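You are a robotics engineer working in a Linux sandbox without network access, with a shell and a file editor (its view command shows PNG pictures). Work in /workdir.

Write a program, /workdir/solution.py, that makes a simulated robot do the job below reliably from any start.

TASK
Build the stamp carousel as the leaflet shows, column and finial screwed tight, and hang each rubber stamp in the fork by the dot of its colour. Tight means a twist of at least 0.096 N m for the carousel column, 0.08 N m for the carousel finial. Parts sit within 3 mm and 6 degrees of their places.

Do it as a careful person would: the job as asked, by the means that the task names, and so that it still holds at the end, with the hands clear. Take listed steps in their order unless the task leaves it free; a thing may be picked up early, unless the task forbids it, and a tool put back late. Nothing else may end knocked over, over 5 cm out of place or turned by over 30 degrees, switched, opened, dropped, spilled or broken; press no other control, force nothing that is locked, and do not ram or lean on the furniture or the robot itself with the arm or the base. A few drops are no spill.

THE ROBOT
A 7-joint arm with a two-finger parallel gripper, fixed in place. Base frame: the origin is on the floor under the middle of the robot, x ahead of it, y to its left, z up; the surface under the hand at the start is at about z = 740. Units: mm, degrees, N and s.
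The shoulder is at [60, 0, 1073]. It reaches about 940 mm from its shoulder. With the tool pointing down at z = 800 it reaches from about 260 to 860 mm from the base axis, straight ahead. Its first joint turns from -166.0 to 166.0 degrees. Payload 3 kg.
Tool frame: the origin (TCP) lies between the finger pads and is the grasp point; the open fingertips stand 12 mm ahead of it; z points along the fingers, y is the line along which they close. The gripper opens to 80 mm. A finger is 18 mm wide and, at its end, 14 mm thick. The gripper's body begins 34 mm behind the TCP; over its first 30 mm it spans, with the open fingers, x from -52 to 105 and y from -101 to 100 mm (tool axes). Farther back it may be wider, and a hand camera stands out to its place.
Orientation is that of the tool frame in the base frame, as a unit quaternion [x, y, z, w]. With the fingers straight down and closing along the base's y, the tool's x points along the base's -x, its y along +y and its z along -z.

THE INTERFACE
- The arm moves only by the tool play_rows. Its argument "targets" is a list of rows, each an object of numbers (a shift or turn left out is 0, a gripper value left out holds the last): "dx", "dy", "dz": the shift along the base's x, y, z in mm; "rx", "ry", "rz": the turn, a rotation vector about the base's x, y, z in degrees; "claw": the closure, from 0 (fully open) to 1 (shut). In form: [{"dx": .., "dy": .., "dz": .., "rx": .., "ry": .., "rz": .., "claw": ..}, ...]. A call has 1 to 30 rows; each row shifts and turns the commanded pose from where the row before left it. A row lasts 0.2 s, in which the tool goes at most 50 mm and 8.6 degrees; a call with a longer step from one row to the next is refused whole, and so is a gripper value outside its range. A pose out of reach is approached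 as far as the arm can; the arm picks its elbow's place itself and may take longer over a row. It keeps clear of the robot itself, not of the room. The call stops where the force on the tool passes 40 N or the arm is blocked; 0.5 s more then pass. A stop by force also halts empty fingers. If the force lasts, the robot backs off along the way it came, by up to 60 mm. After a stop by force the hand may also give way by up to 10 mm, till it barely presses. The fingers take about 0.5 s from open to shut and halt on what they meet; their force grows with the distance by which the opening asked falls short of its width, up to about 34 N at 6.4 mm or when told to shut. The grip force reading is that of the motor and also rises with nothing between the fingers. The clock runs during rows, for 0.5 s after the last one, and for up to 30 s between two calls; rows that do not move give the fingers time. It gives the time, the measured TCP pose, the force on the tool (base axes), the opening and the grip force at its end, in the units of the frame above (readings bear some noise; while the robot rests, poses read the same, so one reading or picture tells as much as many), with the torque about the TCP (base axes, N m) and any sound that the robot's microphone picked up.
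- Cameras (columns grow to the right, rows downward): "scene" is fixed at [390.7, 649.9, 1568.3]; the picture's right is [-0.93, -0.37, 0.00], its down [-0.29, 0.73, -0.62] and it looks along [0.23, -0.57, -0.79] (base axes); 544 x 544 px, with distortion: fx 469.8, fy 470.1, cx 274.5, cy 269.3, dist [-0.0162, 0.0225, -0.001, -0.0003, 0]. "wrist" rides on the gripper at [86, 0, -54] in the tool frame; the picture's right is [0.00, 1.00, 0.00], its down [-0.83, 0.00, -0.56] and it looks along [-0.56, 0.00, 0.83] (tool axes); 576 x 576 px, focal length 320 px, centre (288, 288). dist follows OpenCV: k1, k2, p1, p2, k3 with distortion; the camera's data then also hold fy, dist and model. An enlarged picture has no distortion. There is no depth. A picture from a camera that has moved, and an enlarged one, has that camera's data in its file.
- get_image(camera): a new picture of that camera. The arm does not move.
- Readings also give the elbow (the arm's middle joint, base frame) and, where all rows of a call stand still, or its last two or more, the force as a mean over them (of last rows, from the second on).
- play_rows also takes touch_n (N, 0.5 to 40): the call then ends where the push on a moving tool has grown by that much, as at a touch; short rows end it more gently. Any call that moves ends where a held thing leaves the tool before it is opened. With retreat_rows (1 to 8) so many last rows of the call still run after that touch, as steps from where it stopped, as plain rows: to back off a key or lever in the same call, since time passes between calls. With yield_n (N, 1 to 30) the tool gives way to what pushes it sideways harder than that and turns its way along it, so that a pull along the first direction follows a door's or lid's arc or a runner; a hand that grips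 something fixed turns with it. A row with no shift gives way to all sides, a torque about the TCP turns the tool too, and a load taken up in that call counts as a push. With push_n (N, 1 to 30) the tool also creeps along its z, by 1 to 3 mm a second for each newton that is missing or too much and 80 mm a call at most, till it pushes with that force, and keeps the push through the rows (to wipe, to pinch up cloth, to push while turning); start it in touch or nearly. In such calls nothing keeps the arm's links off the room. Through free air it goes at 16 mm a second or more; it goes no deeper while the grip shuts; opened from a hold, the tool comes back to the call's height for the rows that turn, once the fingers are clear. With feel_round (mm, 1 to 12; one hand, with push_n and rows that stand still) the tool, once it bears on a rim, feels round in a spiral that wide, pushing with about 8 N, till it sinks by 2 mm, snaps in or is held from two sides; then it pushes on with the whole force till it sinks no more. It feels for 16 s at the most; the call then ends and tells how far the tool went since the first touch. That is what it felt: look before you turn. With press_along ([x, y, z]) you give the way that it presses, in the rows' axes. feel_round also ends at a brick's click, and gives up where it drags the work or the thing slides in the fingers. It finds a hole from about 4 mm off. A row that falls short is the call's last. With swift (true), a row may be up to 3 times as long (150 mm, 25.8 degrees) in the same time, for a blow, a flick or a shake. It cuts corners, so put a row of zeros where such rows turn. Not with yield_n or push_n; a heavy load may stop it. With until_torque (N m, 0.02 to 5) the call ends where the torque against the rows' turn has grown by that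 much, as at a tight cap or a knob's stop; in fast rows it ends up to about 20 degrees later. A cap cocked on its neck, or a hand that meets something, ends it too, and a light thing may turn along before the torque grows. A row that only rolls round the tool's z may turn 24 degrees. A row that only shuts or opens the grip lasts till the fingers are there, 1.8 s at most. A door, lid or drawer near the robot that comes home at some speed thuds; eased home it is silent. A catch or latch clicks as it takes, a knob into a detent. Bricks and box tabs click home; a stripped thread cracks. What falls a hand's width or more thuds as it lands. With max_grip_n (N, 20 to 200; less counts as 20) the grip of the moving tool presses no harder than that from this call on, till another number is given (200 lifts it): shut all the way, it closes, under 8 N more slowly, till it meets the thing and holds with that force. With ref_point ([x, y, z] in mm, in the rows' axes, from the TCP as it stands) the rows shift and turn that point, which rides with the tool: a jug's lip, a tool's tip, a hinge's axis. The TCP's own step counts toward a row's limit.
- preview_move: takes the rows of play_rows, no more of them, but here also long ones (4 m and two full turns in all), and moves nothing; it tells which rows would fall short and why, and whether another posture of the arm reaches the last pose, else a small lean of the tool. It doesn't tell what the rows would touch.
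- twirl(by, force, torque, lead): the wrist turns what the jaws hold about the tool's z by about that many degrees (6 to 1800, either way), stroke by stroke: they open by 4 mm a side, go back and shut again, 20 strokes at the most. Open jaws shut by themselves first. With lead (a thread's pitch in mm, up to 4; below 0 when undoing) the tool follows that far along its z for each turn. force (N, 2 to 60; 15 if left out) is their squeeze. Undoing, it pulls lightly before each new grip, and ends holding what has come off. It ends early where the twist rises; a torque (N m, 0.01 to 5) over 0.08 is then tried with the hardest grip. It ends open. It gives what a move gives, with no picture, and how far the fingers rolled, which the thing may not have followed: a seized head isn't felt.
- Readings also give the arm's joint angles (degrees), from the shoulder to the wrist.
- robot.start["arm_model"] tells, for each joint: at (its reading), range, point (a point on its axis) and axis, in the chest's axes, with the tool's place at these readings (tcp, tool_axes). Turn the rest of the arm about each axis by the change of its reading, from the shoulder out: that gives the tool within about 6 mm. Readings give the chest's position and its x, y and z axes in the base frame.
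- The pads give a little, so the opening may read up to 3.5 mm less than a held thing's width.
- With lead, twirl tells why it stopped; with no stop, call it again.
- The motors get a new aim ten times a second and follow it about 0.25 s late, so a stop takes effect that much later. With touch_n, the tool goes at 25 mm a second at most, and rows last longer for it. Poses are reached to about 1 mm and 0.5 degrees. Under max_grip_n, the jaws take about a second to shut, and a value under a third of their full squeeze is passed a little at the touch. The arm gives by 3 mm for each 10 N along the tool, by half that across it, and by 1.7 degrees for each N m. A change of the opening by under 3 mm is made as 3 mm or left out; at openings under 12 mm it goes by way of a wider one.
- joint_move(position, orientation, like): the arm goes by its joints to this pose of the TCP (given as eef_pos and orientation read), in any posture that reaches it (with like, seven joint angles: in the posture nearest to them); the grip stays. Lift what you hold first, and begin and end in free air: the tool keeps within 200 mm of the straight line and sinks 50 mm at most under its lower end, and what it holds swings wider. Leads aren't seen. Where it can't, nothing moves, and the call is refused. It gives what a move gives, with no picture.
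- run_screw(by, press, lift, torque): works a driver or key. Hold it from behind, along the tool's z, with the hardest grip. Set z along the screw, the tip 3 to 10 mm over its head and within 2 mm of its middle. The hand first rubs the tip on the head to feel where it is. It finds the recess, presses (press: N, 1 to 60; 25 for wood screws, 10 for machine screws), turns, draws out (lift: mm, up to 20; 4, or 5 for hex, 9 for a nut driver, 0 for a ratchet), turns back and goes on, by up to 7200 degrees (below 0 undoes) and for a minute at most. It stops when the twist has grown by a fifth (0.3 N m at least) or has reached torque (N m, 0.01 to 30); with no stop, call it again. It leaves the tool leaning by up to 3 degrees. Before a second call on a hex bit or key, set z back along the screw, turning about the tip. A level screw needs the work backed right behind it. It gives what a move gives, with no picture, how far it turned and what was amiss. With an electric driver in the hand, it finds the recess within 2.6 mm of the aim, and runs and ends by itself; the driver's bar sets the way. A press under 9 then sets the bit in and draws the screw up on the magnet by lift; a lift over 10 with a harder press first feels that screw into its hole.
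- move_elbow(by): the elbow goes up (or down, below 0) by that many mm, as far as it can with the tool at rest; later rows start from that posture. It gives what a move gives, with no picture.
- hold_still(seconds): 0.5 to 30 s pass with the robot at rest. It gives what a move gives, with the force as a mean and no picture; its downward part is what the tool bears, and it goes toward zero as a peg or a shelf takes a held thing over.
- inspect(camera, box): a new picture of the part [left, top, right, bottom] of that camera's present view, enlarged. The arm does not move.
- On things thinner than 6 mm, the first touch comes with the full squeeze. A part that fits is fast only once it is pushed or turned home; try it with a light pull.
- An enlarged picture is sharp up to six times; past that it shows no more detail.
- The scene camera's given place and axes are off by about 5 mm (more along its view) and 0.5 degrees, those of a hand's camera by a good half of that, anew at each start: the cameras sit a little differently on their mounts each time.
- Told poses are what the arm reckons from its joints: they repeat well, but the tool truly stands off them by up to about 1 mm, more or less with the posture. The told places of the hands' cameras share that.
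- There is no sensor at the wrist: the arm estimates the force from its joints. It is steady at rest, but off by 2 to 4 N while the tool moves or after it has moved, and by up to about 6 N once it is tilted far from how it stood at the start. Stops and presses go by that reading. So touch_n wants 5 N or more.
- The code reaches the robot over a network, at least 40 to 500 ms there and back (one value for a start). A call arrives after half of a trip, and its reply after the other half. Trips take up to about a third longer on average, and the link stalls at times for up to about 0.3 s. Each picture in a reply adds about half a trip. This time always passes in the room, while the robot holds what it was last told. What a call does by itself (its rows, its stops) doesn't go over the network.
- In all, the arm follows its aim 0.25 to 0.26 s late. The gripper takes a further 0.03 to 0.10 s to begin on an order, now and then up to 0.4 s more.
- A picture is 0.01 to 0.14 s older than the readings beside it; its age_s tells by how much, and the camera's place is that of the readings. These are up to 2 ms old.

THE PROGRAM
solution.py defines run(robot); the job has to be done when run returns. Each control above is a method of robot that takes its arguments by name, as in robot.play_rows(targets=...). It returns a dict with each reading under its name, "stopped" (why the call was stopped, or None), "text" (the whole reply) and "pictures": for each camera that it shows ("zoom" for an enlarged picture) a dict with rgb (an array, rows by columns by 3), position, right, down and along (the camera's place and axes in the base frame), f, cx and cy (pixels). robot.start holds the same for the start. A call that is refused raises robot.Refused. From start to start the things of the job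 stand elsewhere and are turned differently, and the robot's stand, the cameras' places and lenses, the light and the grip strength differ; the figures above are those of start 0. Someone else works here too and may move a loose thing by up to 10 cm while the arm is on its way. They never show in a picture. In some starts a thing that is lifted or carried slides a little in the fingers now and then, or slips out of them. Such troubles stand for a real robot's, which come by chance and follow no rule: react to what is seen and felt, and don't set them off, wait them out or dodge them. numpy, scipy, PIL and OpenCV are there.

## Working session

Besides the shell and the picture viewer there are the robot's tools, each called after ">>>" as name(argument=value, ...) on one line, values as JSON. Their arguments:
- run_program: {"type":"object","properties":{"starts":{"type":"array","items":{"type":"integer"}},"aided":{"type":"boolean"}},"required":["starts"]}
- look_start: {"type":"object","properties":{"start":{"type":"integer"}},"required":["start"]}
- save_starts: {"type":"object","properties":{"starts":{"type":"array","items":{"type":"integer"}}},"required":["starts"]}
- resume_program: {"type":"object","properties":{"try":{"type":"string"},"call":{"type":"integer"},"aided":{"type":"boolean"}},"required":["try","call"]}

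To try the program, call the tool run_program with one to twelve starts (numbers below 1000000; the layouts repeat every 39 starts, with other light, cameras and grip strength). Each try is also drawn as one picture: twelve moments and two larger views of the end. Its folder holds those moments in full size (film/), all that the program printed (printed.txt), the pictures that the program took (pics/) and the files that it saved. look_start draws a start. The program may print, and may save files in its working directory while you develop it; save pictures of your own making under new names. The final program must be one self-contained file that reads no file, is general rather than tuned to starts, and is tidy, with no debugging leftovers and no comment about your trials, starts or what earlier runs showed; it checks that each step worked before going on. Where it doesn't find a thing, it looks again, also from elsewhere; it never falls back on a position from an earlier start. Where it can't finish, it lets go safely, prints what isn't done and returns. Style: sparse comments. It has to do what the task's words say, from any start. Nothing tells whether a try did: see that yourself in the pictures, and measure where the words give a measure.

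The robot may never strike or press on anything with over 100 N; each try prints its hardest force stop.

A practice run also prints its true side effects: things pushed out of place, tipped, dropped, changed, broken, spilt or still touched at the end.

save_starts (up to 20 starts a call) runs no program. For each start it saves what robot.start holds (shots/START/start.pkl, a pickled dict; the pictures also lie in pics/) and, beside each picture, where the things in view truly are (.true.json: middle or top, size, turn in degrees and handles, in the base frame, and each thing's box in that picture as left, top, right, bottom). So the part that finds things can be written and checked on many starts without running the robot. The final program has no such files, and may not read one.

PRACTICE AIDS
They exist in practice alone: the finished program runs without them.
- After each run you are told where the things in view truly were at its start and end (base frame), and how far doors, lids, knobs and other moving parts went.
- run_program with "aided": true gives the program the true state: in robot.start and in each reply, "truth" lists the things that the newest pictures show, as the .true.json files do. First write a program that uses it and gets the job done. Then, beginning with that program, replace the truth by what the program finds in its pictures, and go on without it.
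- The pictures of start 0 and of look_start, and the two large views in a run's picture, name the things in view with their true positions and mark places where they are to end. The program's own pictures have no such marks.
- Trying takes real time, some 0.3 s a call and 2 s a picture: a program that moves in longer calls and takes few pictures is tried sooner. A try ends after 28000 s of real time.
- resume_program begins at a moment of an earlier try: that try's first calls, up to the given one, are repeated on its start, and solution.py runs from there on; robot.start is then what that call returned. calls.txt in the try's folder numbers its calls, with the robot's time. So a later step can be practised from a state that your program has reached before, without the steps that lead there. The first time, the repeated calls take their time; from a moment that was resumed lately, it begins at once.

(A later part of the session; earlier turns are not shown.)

```bash
cd /workdir; cat src/d_cell.py
```

```text
class Cell:
    """The table, what stands on it, and safe ways of moving among it."""

    def __init__(self, robot):
        self.hand = Hand(robot)
        self.arm, self.camera = self.hand.arm, self.hand.camera
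        self.table, self.top = 740.0, None
        self.leaflet, self.wheel, self.foot, self.column, self.finial, self.collar = (
            Part(kind) for kind in ("leaflet", "wheel", "foot", "column", "finial", "collar"))
        self.stamps = [Part("stamp", colour) for colour in PAINTS]
        self.parts = [self.leaflet, self.wheel, self.foot, self.column, *self.stamps, self.finial, self.collar]
        self.held, self.grasp, self.dots = None, None, None

    def others(self, *but):
        names = {part.name for part in (*but, self.held) if part}
        return [part for part in self.parts if part.p is not None and part.name not in names]

    @property
    def assembly(self):
        return [self.foot] + [part for part in self.parts if part.fitted]

    @property
    def loose(self):
        return self.others(self.leaflet, *self.assembly)

    @property
    def front(self):
        return bearing(self.arm.base - self.foot.p)

    def seat(self, part):
        """Where a part's underside belongs, and the top of the pin that it goes over."""
        height = {"column": 0, "wheel": FLANGE_TOP, "collar": FLANGE_TOP + HUB_TOP, "finial": SPINDLE_TOP}[part.kind]
        pin = STUD_TOP if part.kind == "column" else BOSS_TOP + COLUMN_LENGTH
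        return self.foot.p + (BOSS_TOP + height) * Z, self.foot.p + pin * Z

    def fork(self, stamp, radius=SEAT_RADIUS, lift=0.0):
        """The pose of a stamp in line with its fork, label outward."""
        wheel, angle = self.wheel, self.dots.angles[stamp.colour]
        return wheel.world(radius * heading(angle) + (PLATE - KNOB_BASE + lift) * Z), wheel.R @ turn(Z, angle - 90)

    def centre_stand(self, seen):
        """Brings all of the assembly into line with a part of it that was seen."""
        if seen.kind == "wheel":
            self.wheel.p, self.wheel.R = seen.p, seen.R
        for part in self.assembly:
            if part.kind == "stamp":
                part.p, part.R = self.fork(part)
            else:
                part.p = flat(seen.p) + part.p[2] * Z

    def inland(self, point):
        """How far a point is inside the table's edge."""
        return cv2.pointPolygonTest(self.top, (float(point[0]), float(point[1])), True)

    def table_spots(self, radii, spacing, margin):
        spots = [self.arm.base + radius * heading(azimuth) + self.table * Z for radius in radii
                 for azimuth in np.arange(-120, 121, np.degrees(spacing / radius))]
        return np.array([spot for spot in spots if self.inland(spot) > margin])

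    # Clearances

    def gap(self, balls, obstacles, floor_bonus=0.0):
        least = (balls[:, 2] - balls[:, 3]).min() - self.table + floor_bonus
        for part in obstacles:
            size = {"leaflet": 330, "wheel": 110, "column": 80, "foot": 70}.get(part.kind, 45)
            near = balls[np.linalg.norm(balls[:, :3] - part.middle, axis=1) - balls[:, 3] - size < min(least, 40)]
            if len(near):
                least = min(least, (part.distance(near[:, :3]) - near[:, 3]).min())
        return least

    def room(self, p, R, width, obstacles, load=None, q=None):
        """The least gap between the obstacles and the hand, its load (in the tool frame) and the arm."""
        fingers = FINGER_BALLS + [0, width / 2, 0, 0]
        tips = np.vstack([fingers, fingers * [1, -1, 1, 1]] + ([] if load is None else [load]))
        tips, body = (np.c_[p + balls[:, :3] @ R.T, balls[:, 3]] for balls in (tips, HAND_BALLS))
        if q is not None:
            body = np.vstack([body, self.arm.balls(q)])
        return min(self.gap(tips, obstacles, floor_bonus=15), self.gap(body, obstacles))

    def load(self, grasp=None):
        grasp = grasp or self.grasp
        return None if grasp is None else np.pad(grasp.hull_points(), ((0, 0), (0, 1)))

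    def slide_room(self, p, R, by, width, obstacles, load=None):
        count = 2 + int(norm(by) / 18)
        return min(self.room(p + s * by, R, width, obstacles, load) for s in np.linspace(0, 1, count))

    @staticmethod
    def slides_clear(parts, by, obstacles, margin=8):
        """Whether parts can be shifted without coming within `margin` of an obstacle, or nearer than they are."""
        points = np.vstack([part.hull_points() for part in parts])
        for other in obstacles:
            gaps = [other.distance(points + s * by).min() for s in np.linspace(0, 1, 2 + int(norm(by) / 10))]
            if min(gaps) < min(margin, gaps[0] - 1.5):
                return False
        return True

    # Moving

    def travel(self, p, R):
        """Goes to a pose; with a load, over clear table as far as may be."""
        goal_q = self.arm.posture(p, R)
        if goal_q is None:
            raise NoWay("the pose is out of reach")
        via = self.detour(p) if self.held else None
        if via is not None:
            there, on = norm(flat(via - self.hand.p)), norm(flat(p - via))
            via_R = self.arm.forward((on * self.hand.q + there * goal_q) / (there + on))[1]
            height = self.table + CLEAR_HEIGHT + 14 - min((self.load()[:, :3] @ via_R.T)[:, 2].min(), -40)
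            print("   via", via, height)  #D
            with contextlib.suppress(NoWay):
                self.cross(flat(via) + height * Z, via_R)
        self.cross(p, R)

    def detour(self, goal):
        """A point to go by so that the load passes over less that it could fall on or off, or None."""
        size = RIM_RADIUS if self.held is self.wheel else 20
        things = np.array([flat(part.middle) for part in self.loose] + [flat(self.arm.base)])
        keep_off = size + (150 if self.wheel.fitted else 70)

        def risk(a, b):
            spots = np.linspace(flat(a), flat(b), 16)
            hazard = 1 + 2 * (np.linalg.norm(spots[:, None] - things, axis=2) < size + 35).sum(1)
            hazard += 10 * (np.linalg.norm(spots - flat(self.foot.p), axis=1) < keep_off)
            hazard += [10 * (self.inland(spot) < 80) for spot in spots]
            return hazard.mean() * norm(flat(b - a))

        start = self.hand.p
        via = min(self.table_spots(range(380, 781, 50), 50, 80), key=lambda spot: risk(start, spot) + risk(spot, goal))
        return via if risk(start, via) + risk(via, goal) + 250 < risk(start, goal) else None

    def cross(self, p, R):
        """Goes up as far as needed, across by the joints, and down to the pose."""
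        hand, obstacles, load = self.hand, self.others(), self.load()
        start_p, start_R = hand.aim
        goal_q = self.arm.posture(p, R)
        if goal_q is None:
            raise NoWay("the pose is out of reach")
        ends = [self.room(*pose, hand.width, obstacles, load, q) for pose, q in ((hand.aim, hand.q), ((p, R), goal_q))]
        if ends[1] < 1:
            raise NoWay("there is no room for the hand there")
        margin = min(20, min(ends) - 3)
        heights = [0] + [h for h in self.table + np.arange(100, 480, 30) if h > min(start_p[2], p[2]) + 10]
        for height, back in itertools.product(heights, (0, 70)):
            ups = [max(height - end[2], 0) * Z for end in (start_p, p)]
            ups = [up - back * unit(flat(end - self.arm.base)) * (norm(up) > 0) for up, end in zip(ups, (start_p, p))]
            from_q = self.arm.solve(start_p + ups[0], start_R, hand.q) if norm(ups[0]) else hand.q
            to_q = self.arm.solve(p + ups[1], R, goal_q)
            if from_q is None or to_q is None:
                continue
            slides = (self.slide_room(*end, up, hand.width, obstacles, load) for end, up in zip((hand.aim, (p, R)), ups))
            legs = min(slides) >= min(margin, 4) and self.legs(from_q, to_q, obstacles, load, margin)
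            if not legs:
                continue
            arrived = not norm(ups[0]) or hand.shift(ups[0])
            for q in legs[:-1]:
                arrived = arrived and hand.joints(*self.arm.forward(q)[:2], q)
            arrived = arrived and hand.joints(p + ups[1], R, to_q)
            self.check(arrived and (not norm(ups[1]) or hand.line(p, R)))
            return
        raise NoWay("no clear way leads to the pose")

    def legs(self, from_q, to_q, obstacles, load, margin):
        """The postures to pass through on a straight way in joint space, or None if it is not clear."""
        path = np.linspace(from_q, to_q, 3 + int(abs(to_q - from_q).max() / 4))
        poses = [self.arm.forward(q)[:2] for q in path]
        tips = np.vstack([cuboid((0,), (-50, 50), (12,))] + ([] if load is None else [load[:, :3]]))
        if min((p + tips @ R.T)[:, 2].min() for p, R in poses) < self.table + CLEAR_HEIGHT:
            return None
        if any(self.room(*pose, self.hand.width, obstacles, load, q) < margin for pose, q in zip(poses, path)):
            return None
        spots = np.array([p for p, _ in poses])
        stray = np.linalg.norm(spots - np.linspace(spots[0], spots[-1], len(spots)), axis=1).max()
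        sag = min(spots[0, 2], spots[-1, 2]) - spots[:, 2].min()
        return list(np.linspace(from_q, to_q, 2 + int(max(stray / 120, sag / 30)))[1:])

    def reach_any(self, poses):
        """Goes to the first of the poses that can be reached, and takes empty fingers out of the camera's way."""
        for p, R in poses:
            if self.room(p, R, 80, self.others()) > 25:
                with contextlib.suppress(NoWay):
                    self.travel(p, R)
                    if not self.held and self.hand.width < 75:
                        self.hand.jaws(80)
                    return True
        return False

    def check(self, arrived=True):
        """Raises if the load is gone or a move was cut short."""
        if self.held and self.hand.width < 3:
            lost, self.held, self.grasp = self.held, None, None
            lost.forget(self.hand.p)
            raise Trouble(f"the {lost.name} slipped out of the fingers")
        if not arrived:
            raise Trouble(f"a move was cut short: {self.hand.stopped or 'it fell short'}")


class Scout(Cell):
    """Takes pictures and keeps track of where the parts are."""

    def survey(self, sideways=0.0):
        """Pictures of all of the table that lies within reach."""
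        views = []
        azimuths = np.arange(-130, 131, 26) + sideways
        near = [(a, 440, 390, -8) for a in azimuths if self.inland(self.arm.base + 620 * heading(a)) > 60]
        far = [(a, 640, 335, -14) for a in azimuths + 13 if self.inland(self.arm.base + 830 * heading(a)) > 60]
        if near and abs(self.hand.q[0] - near[0][0]) > abs(self.hand.q[0] - near[-1][0]):
            near, far = near[::-1], far[::-1]
        for azimuth, radius, height, lean in near + far[::-1]:
            p = self.arm.base + radius * heading(azimuth) + (self.table + height) * Z
            if self.reach_any([(p, tool(azimuth, lean))]):
                views.append(self.hand.picture())
        return views

    def overlook(self, point, side=0.0, height=230.0):
        """A picture of the table round a point, or none."""
        outward = bearing(point - self.arm.base)
        poses = ((flat(point) + (self.table + up) * Z - back * heading(outward), tool(outward + side, lean))
                 for up in (height, height + 80) for back, lean in ((20, -8), (70, 0), (130, 0), (190, 10), (260, 20)))
        return [self.hand.picture()] if self.reach_any(poses) else []

    def peer_under(self):
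        """Pictures of what lies under the mounted wheel."""
        views = []
        for side in (-110, -55, 0, 55, 110, 180):
            away, R = heading(self.front + side), tool(self.front + side + 180)
            if self.reach_any((self.foot.p + out * away + up * Z, R) for out, up in ((165, 170), (120, 230), (70, 250))):
                views.append(self.hand.picture())
        return views

    def views_around(self, part):
        views, outward = [], bearing(part.p - self.arm.base)
        reach = norm(flat(part.p - self.arm.base))
        for side, height, lean in ((0, 300, 0), (-70, 210, 10), (0, 170, 28), (70, 210, 10), (150, 220, -25)):
            p = part.p + height * Z - 0.4 * height * heading(outward + side) * np.tan(np.radians(lean + 15))
            if self.reach_any((p - back * heading(outward), tool(outward + side, lean))
                              for back in max(reach - 780, 0) + np.array([0, 50, 100])):
                views.append(self.hand.close_up(part.world(ring(DOT_RADIUS + 10, 10))))
        return views

    def chart(self, views, floor, top, screens=()):
        return Chart(views, floor, top.min(0) - 60, top.max(0) + 60, screens)

    def first_look(self):
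        pictures, scene = self.hand.robot.start["pictures"], Camera()
        views = [View(pictures["scene"], scene), View(pictures["wrist"], self.camera, self.hand.width)]
        for view in views:
            view.camera.balance([view])
        self.top = Chart(views, self.table, (-500, -1100), (1300, 1100)).top()
        for sideways in (0, 13, 6):
            views = self.survey(sideways)
            self.camera.balance(views)
            self.top = Chart(views, self.table, (-500, -1100), (1300, 1100)).top()
            found = self.chart(views, self.table, self.top).find(self.wheel, [], self.top, least=0.25, props=False)
            if found:
                break
        else:
            raise Trouble("the wheel is not to be seen")
        self.wheel.p, self.wheel.R = found.p, found.R
        self.calibrate(views, [8, 6, 4, 3, 2, 2, 1, 1])
        self.locate(self.parts, views, props=False)
        close = self.views_around(self.wheel)
        self.calibrate(views + close, [4, 3, 2, 1.5, 1, 0.7, 0.6, 0.6])
        for part in self.others(self.wheel):
            settle(part, views, 5, others=self.others(part, self.leaflet))
        self.dots = Dots(self.wheel, close + views)

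    def calibrate(self, views, reaches):
        """Finds from the wheel how the camera sits on the hand and how high the table is."""
        rise = adjust([(self.wheel, views)], [9, 9, 0, 0, 0, 9], reaches, camera=self.camera)
        self.table += rise
        for part in self.others(self.wheel):
            part.p = part.p + rise * Z

    def locate(self, parts, views, props=True):
        """Finds parts in the pictures: on the table or, failing that, on the mounted wheel."""
        screens = [points for part in self.assembly[1:] for _, points in part.pieces()]
        floors = [(self.table, self.top, screens)]
        if self.wheel.fitted:
            rim = self.wheel.world(ring(RIM_RADIUS, PLATE, 24))
            screens.append(rim)
            floors.append((rim[:, 2].mean(), np.float32(rim[:, :2]), ()))
        for part in parts:
            part.forget()
        for floor, top, screens in floors:
            chart = self.chart(views, floor, top, screens)
            for part in parts:
                if part.p is None and (floor == self.table or part.kind in ("collar", "finial")):
                    found = chart.find(part, self.others(), top, props=props)
                    if found:
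                        part.p, part.R = found.p, found.R
                        if part is self.wheel and self.dots:
                            self.dots.align(part, views)
                    print("   locate", part.name, part.p, part.R[:, 2])  #D

    def search(self, parts):
        """Looks for parts that are not where they were: near there first, then all over the table."""
        for part in parts:
            part.forget()
        near, views = parts[0].lost_near, []
        looks = [self.survey, lambda: self.survey(13)]
        if self.wheel.fitted:
            looks.insert(0, self.peer_under)
        if near is not None:
            looks.insert(0, lambda: [view for side in (-55, 0, 55) for view in self.overlook(near, side, 290)])
        for look in looks:
            views += look()
            parts += [part for part in self.astray(views) if part not in parts]
            if views:
                self.locate([part for part in self.parts if part in parts and part.p is None], views)
            if all(part.p is not None for part in parts):
                return

    def astray(self, views):
        """Forgets and returns the loose parts that the pictures ought to show in their places, but do not."""
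        astray = []
        for part in self.loose:
            others = self.others(part, self.leaflet)
            showing = [view for view in views if view.holds(view.project(part.hull_points()), 15).all()
                       and len(outline(view, part, others)[0]) > 0.7 * len(outline(view, part)[0]) > 20]
            if showing:
                edge, colour = settle(part.at(part.p), showing, 4, others=others)
                if edge < 0.4 or (edge < 0.7 and colour < 0.2):
                    astray.append(part)
                    print("   astray", part.name, edge, colour)  #D
        for part in astray:
            part.forget()
        return astray

    def sight(self, part):
        """Makes sure of where a part and its neighbours are."""
        missing = [part] if part.p is None else self.astray(self.overlook(part.p))
        if missing:
            self.search(missing)
        if part.p is None:
            raise Trouble(f"the {part.name} is not to be seen")

    def refind(self, part, span):
        """Takes a close look at a part. Returns the picture, or None if the part is not within `span`."""
        view = self.hand.close_up(part.hull_points(), span + 6)
        trial, yaws = part.at(part.p), (-12, -6, 0, 6, 12) if part.kind == "stamp" and span > 4 else (0,)
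        edge, colour = settle(trial, [view], span, yaws, self.others(part, self.leaflet))
        print("   refind", part.name, round(edge, 2), round(colour, 2), trial.p, trial.p - part.p)  #D
        if edge < (0.42 if colour > 0.1 else 0.48):
            return None
        part.p, part.R = trial.p, trial.R
        return view

    # The stand

    def stand_views(self, points):
        """Close-ups of the stand from all round."""
        top = max(max(part.hull_points()[:, 2].max() for part in self.assembly), self.table + 82)
        views = []
        for side in (-75, 45, 165):
            R = tool(self.front + 180 + side)
            if self.reach_any((flat(self.foot.p) + (top + up) * Z, R) for up in (50, 90)):
                views.append(self.hand.close_up(points))
        if len(views) < 2:
            raise Trouble("the stand cannot be looked at")
        return views

    def look_at(self, part, span=6, tip=0.2):
        """The pose of a part of the stand, or None if it is not within `span` of its place."""
        points = {"wheel": ring(DOT_RADIUS + 10, 10), "column": ring(18, 50) + [COLUMN_LENGTH * Z]}.get(part.kind)
        views, trial = self.stand_views(part.world(points) if points else part.hull_points()), part.at(part.p)
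        above = [other for other in self.others(part, self.leaflet)
                 if other.middle[2] > part.middle[2] or (other.kind == "stamp" and other.fitted)]
        yaws = range(-15, 19, 3) if part is self.wheel else (0,)
        seek(trial, views, span, span / 6, [turn(Z, yaw) for yaw in yaws], others=above)
        adjust([(trial, views)], [3, 3, 4, tip, tip, 8], [4, 3, 2, 1.5, 1, 0.7, 0.6, 0.6], others=above)
        edge, _ = agreement(trial, views, above)
        print("   look", part.name, round(edge, 2), trial.p, trial.p - part.p, trial.R[:, 2])  #D
        if edge < 0.45:
            return None
        if part is self.wheel:
            self.dots.align(trial, views, above)
        return trial

    def seek_stand(self):
        """Looks all over the table for a stand that is not where it was."""
        part, floor = (self.wheel, self.wheel.p[2]) if self.wheel.fitted else (self.foot, self.table)
        for sideways in (0, 13):
            found = self.chart(self.survey(sideways), floor, self.top).find(part, self.loose, self.top, props=False)
            if found:
                if part.p is None:
                    part.p = found.p
                return self.centre_stand(found)
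        raise Trouble("the stand is not to be seen")

    def find_stand(self):
        """Measures where the axis of the stand is."""
        part = self.wheel if self.wheel.fitted else self.column if self.column.fitted else self.foot
        for span in (8, 24, 10):
            if self.foot.p is None or span == 10:
                self.seek_stand()
            seen = self.look_at(part, span, 1 if part is self.wheel else 0.1)
            if seen:
                return self.centre_stand(seen)
        raise Trouble("the stand is not to be seen")
```

```bash
cd /workdir; cat src/e_handle.py
```

```text
class Grip:
    """A way of taking a part: how the hand is turned and leant, and how steeply it comes in."""

    def __init__(self, spin, lean, slant=0.0):
        self.spin, self.lean, self.slant = spin, lean, slant

    def spot(self, part):
        """The height along the part at which it is gripped, and its diameter there."""
        by_shaft = part.kind == "column" and not part.upright and abs(self.lean) < 25
        return (60, 22.7) if by_shaft else GRIPS[part.kind]

    def pose(self, part, table):
        R = tool(bearing(-part.R[:, 1] if part.upright else part.R[:, 2]) + self.spin, self.lean)
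        pads = part.world(self.spot(part)[0] * Z)
        floor = table + (PLATE + 1 if part.kind == "wheel" else 0)
        pads[2] = max(pads[2], floor + 1.5 + 9 * (abs(R[2, 0]) + abs(R[2, 2])))
        return pads - 3 * R[:, 2], R

    def way_out(self, R):
        return 70 * unit(Z - self.slant * unit(flat(R[:, 2])))

    def grasp(self, part, table):
        p, R = self.pose(part, table)
        return part.at((part.p - p) @ R, R.T @ part.R)

    @staticmethod
    def choices(part):
        """Groups of grips, the plainest first."""
        if part.upright:
            return [[Grip(spin, lean, slant) for spin in range(-165, 181, 15)]
                    for lean, slant in ((0, 0), (-12, 0), (-22, 0), (-32, 0), (-42, 0), (-52, 0), (25, 0),
                                        (-45, 1), (-60, 4))]
        return [[Grip(spin, lean, slant) for spin in spins] for spins, lean, slant in (
            ((0,), -45, 0), ((0,), -37, 0), ((0,), -52, 0), ((0,), -45, 1), ((0, 180), 0, 0), ((0, 180), -15, 0),
            ((0, 180), 15, 0), ((0, 180), -30, 0), ((180,), -45, 0))]


class Handler(Cell):
    """Picks parts up, measures them in the hand and puts them down."""

    def workable(self, p, R, way, width, obstacles, load=None, beneath=()):
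        """A merit for working at a pose that is entered and left along `way`, or None if that cannot be done."""
        q = self.arm.posture(p, R)
        if q is None or (beneath and self.room(p, R, width, beneath) < 0):
            return None
        room = self.room(p, R, width, obstacles, load, q)
        if room < 4 or self.arm.posture(p + way, R) is None:
            return None
        room = min(room, self.slide_room(p, R, way, width, obstacles, load))
        return None if room < 4 else min(room, 16) - self.arm.strain(q)

    def best_grip(self, part, suits, obstacles=None, first=False):
        """The best grip on the part for which `suits(grip, part)` holds, or None."""
        obstacles = self.others(part) if obstacles is None else obstacles
        best = (-np.inf, None)
        for rank, group in enumerate(Grip.choices(part)):
            if best[0] > 8 - 4 * rank:
                break
            for grip in group:
                p, R = grip.pose(part, self.table)
                if suits(grip, part, quick=True):
                    merit = self.workable(p, R, grip.way_out(R), grip.spot(part)[1] + 16, obstacles, beneath=[part])
                    if merit is not None:
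                        merit -= 4 * rank + (abs(grip.spin) / 6 if part.kind == "stamp" else 0)
                        if merit > best[0] and suits(grip, part):
                            best = (merit, grip)
                            if first:
                                return grip
        return best[1]

    def carrying(self, p, R, grasp=None):
        """The tool pose that brings the held part to a pose."""
        grasp = grasp or self.grasp
        tool_R = R @ grasp.R.T
        return p - tool_R @ grasp.p, tool_R

    def track(self):
        self.held.p, self.held.R = self.hand.p + self.hand.R @ self.grasp.p, self.hand.R @ self.grasp.R

    def measure_grasp(self, view=None):
        """Finds how the held part sits in the fingers."""
        self.check()
        self.track()
        hand, part = self.hand, self.held
        spins = [turn(part.R[:, 2], a) for a in (range(-21, 22, 3) if part.kind in ("wheel", "stamp") else (0,))]
        view, best = view or hand.close_up(part.hull_points(), 8), (0.45, None)
        for span, tips in ((0, ()), (4, range(-12, 13, 4)), (16, range(-32, 33, 4))):
            if span > 4:
                view = hand.close_up(part.hull_points(), 25)
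            trial, R = part.at(part.p), view.hand_R
            if span:
                turns = [turn(R[:, 1], tip) @ spin for tip in tips for spin in spins]
                seek(trial, [view], span, 2, turns, R.T[::2], view.hand_p)
            adjust([(trial, [view])], [3, 0.6, 3, 0.7, 4, 2], [3, 2, 1.5, 1, 0.7, 0.6, 0.6], frame=R)
            edge, _ = agreement(trial, [view])
            print("   grasp", part.name, span, round(edge, 2), (trial.p - part.p) @ R, rotvec(trial.R @ part.R.T) @ R)  #D
            if edge > best[0]:
                best = (edge + 0.03, trial)
            if best[0] > (0.63 if span else 0.8):
                break
        if best[1] is None:
            raise Trouble(f"the {part.name} does not sit in the fingers as it should")
        self.grasp = part.at((best[1].p - hand.p) @ hand.R, hand.R.T @ best[1].R)
        self.track()
        return view

    def refind(self, part, span):
        """Takes a close look at a part. Returns the picture, or None if the part is not within `span`."""
        view = self.hand.close_up(part.hull_points(), span + 6)
        trial, yaws = part.at(part.p), (-12, -6, 0, 6, 12) if part.kind == "stamp" and span > 4 else (0,)
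        edge, colour = settle(trial, [view], span, yaws, self.others(part, self.leaflet))
        print("   refind", part.name, round(edge, 2), round(colour, 2), trial.p, trial.p - part.p)  #D
        if edge < 0.5 or (colour < 0.1 and span > 4):
            return None
        part.p, part.R = trial.p, trial.R
        return view

    def take(self, part, grip):
        """Picks the part up. Returns False if a closer look calls for another grip."""
        hand, (height, diameter) = self.hand, grip.spot(part)
        hand.jaws(diameter + 16)
        p, R = grip.pose(part, self.table)
        way = grip.way_out(R)
        self.travel(p + way, R)
        view = self.refind(part, 8)
        if not view:
            self.search([part], part.p)
            return False
        if part.kind == "stamp" and not part.label_known:
            read_label(part, view)
        p, new_R = grip.pose(part, self.table)
        if norm(rotvec(new_R @ R.T)) > 30 or self.workable(p, new_R, way, hand.width, self.others(part)) is None:
            return False
        self.close_on(part, grip, way)
        self.check(hand.shift(6 * Z, 20) and hand.shift(way, 60))
        view = self.measure_grasp()
        # The fingers centre what they hold, so a sideways offset is the camera's.
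        self.camera.mount[0] -= np.clip((part.world(height * Z) - view.hand_p) @ view.hand_R[:, 1], -1, 1)
        return True

    def close_on(self, part, grip, way):
        """Comes down on a part against `way` and shuts the fingers on it."""
        hand, opening, (height, diameter) = self.hand, self.hand.width, grip.spot(part)
        p, R = grip.pose(part, self.table)
        self.check(hand.line(p + 0.4 * way, R, 70))
        reached = hand.line(p, R, 25, touch_n=12) and self.refind(part, 3)
        if reached:
            p, R = grip.pose(part, self.table)
            reached = norm(p - hand.aim[0]) < 1.2 or (hand.line(p, R, 20) and self.refind(part, 3))
        if reached:
            hand.jaws(0)
        if not reached or not diameter - 4 < hand.width < diameter + 2:
            hand.jaws(opening)
            hand.shift(way, 60)
            raise Trouble(f"the fingers did not close on the {part.name}")
        self.held, self.grasp = part, part.at((part.p - hand.p) @ hand.R, hand.R.T @ part.R)
        self.grasp.p -= self.grasp.world(height * Z)[1] * Y

    def let_go(self, rise=60):
        hand, part = self.hand, self.held
        self.track()
        hand.jaws(hand.width + 10)
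        self.held, self.grasp = None, None
        self.check(hand.shift(20 * Z, 30) and hand.shift((rise - 20) * Z, 80))
        return part

    def free_spots(self, part):
        """Places on the table, away from the carousel and from all else; the nearest first."""
        size = {"wheel": 112, "column": 85}.get(part.kind, 25 if part.upright else 45)
        spots = [self.arm.base + radius * heading(azimuth) + self.table * Z for radius in range(400, 741, 40)
                 for azimuth in np.arange(-110, 111, 2300 / radius)]
        spots = np.array([spot for spot in spots if self.on_table(spot, size + 25)])
        gaps = np.min([other.distance(spots + 5 * Z) for other in self.others(part)], axis=0) - size
        if self.foot.p is not None:
            gaps = np.minimum(gaps, np.linalg.norm(spots - self.foot.p, axis=1) - size - 160)
        costs = np.linalg.norm(spots - part.middle, axis=1) / 4 - np.minimum(gaps, 90)
        return [spots[i] for i in np.argsort(costs) if gaps[i] > 22]

    def parking(self, part, grasp, attitudes, good):
        """A resting pose on the table that can be reached with this grasp and for which `good` holds."""
        obstacles, load = self.others(part), self.load(grasp)
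        for attitude, lift in attitudes:
            for spot in self.free_spots(part)[:60:3]:
                options = []
                for yaw in range(0, 360, 20):
                    R = turn(Z, yaw) @ attitude
                    trial = part.at(spot + lift * Z - flat(part.at(np.zeros(3), R).middle), R)
                    merit = self.workable(*self.carrying(trial.p, R, grasp), 60 * Z, 40, obstacles, load)
                    if merit is not None:
                        options.append((merit, yaw, trial))
                for _, _, trial in sorted(options, key=lambda option: -option[0]):
                    if good(trial):
                        return trial
        return None

    def attitudes(self, part, grasp):
        """Ways in which a held part may be put down: as (attitude, height of its origin)."""
        rests = [rest[:2] for rest in RESTS[part.kind]]
        if part.kind == "column":
            rests = rests[:1] if abs(grasp.R[2, 2]) < 0.9 else rests[1:]
        rolled = [(attitude @ turn(Z, spin), lift) for attitude, lift in rests
                  for spin in ((0,) if attitude[2, 2] > 0.9 else range(0, 360, 180 if part.kind == "stamp" else 2))]
        level = [(abs((attitude @ grasp.R.T)[2, 1]), attitude, lift) for attitude, lift in rolled
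                 if (attitude @ grasp.R.T)[2, 2] < -0.5 and abs((attitude @ grasp.R.T)[2, 1]) < 0.2]
        upright = [item[1:] for item in level if item[1][2, 2] > 0.9]
        lying = [item[1:] for item in sorted(level, key=lambda item: item[0]) if item[1][2, 2] < 0.9]
        return upright + lying[:1]

    def put_down(self, good=bool):
        """Sets the held part down on a free spot, if possible one for which `good` holds."""
        part, hand = self.held, self.hand
        attitudes = self.attitudes(part, self.grasp)
        goal = self.parking(part, self.grasp, attitudes, good) or self.parking(part, self.grasp, attitudes, bool)
        if goal is None:
            raise Trouble(f"there is no room to put the {part.name} down")
        print("   park", part.name, goal.p, goal.upright)  #D
        self.travel(*self.carrying(goal.p + 30 * Z, goal.R))
        try:
            self.measure_grasp()
        except Trouble:
            self.check()
        hand.line(*self.carrying(goal.p + 8 * Z, goal.R), 40)
        hand.line(*self.carrying(goal.p - 0.7 * Z, goal.R), 8, touch_n=7)
        self.check()
        self.let_go()
        part.p, part.R = goal.p, goal.R

    def relay(self, part, good=bool):
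        """Moves a part to a place for which `good` holds. Returns False if it cannot be picked up."""
        grip = self.best_grip(part, any_grip)
        if grip and self.take(part, grip):
            self.put_down(good)
        return grip is not None

    def pull_plan(self, obstacles):
        """How to draw a far wheel nearer by its plate: the tool's pose and the shift, or None."""
        wheel, inward = self.wheel, self.arm.base - flat(self.wheel.p)
        for side, lean in itertools.product((0, -20, 20, -40, 40), (0, -15, -30, -45)):
            by = np.clip(norm(inward) - 830, 40, 110) * heading(bearing(inward) + side)
            spot = max(wheel.world(ring(84, PLATE, 10)), key=lambda point: point @ by)
            R = tool(bearing(spot - wheel.p), lean)
            p = spot - R @ [-9 * (lean < 0), 0, 12]
            load = self.load(wheel.at((wheel.p - p) @ R, R.T @ wheel.R))
            if (self.workable(p, R, 70 * Z, 0, obstacles) is not None
                    and self.slide_room(p, R, by, 0, obstacles, load) > 10):
                return p, R, by
        return None

    def pull_wheel(self):
        """Draws the wheel nearer with the fingertips pressed on it. Returns False if there is no way to."""
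        hand, plan = self.hand, self.pull_plan(self.others(self.wheel))
        if plan is None:
            return False
        p, R, by = plan
        hand.jaws(0)
        self.travel(p + 70 * Z, R)
        self.check(hand.line(p + 20 * Z, R, 70))
        hand.line(p - 3 * Z, R, 15, touch_n=7)
        count = int(norm(by) / 5)
        rows = [{}] * 4 + [{"dx": by[0] / count, "dy": by[1] / count}] * count
        hand.call("play_rows", targets=rows, push_n=12, press_along=[0, 0, -1])
        print("   pulled", by, hand.p - p, hand.force, hand.stopped)  #D
        self.check(hand.shift(80 * Z, 60))
        self.search([self.wheel], self.wheel.p + by)
        return True

    def fetch(self, part, suits):
        """Picks a part up with a grip that suits, moving it or its neighbours first if need be."""
        def handy(moved):
            return self.best_grip(moved, suits if moved.upright or part.kind != "stamp" else any_grip, first=True)

        for _ in range(7):
            self.sight(part)
            grip = self.best_grip(part, suits)
            print("   fetch", part.name, part.p, part.upright, grip and vars(grip))  #D
            if grip:
                if self.take(part, grip):
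                    return
            elif not self.relay(part, handy) and not (part is self.wheel and self.pull_wheel()):
                self.make_room(part)
        raise Trouble(f"no good grip on the {part.name} was found")

    def make_room(self, part):
        """Moves away a neighbour that keeps the hand from the part."""
        def free(obstacles):
            return (self.best_grip(part, any_grip, obstacles, first=True)
                    or (part is self.wheel and self.pull_plan(obstacles)))

        loose = self.others(part, self.leaflet, *self.assembly)
        nearest = sorted(loose, key=lambda other: norm(other.middle - part.middle))[:4]
        for group in (group for count in (1, 2, 3, 4) for group in itertools.combinations(nearest, count)):
            rest = self.others(part, *group)
            if free(rest) and any(self.relay(other, lambda moved: free(rest + [moved])) for other in group):
                return
        raise Trouble(f"the {part.name} cannot be got at")

    def release(self):
        """Sets a held part down, right where it is if there is no better way."""
        try:
            self.put_down()
        except Trouble:
            if self.held:
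                self.track()
                self.hand.shift((self.table - 3 - self.held.hull_points()[:, 2].min()) * Z, 25, touch_n=7)
                self.let_go()


def any_grip(grip, part, quick=False):
    return True


def plain_grip(grip, part, quick=False):
    return not grip.slant and grip.lean > -45
```

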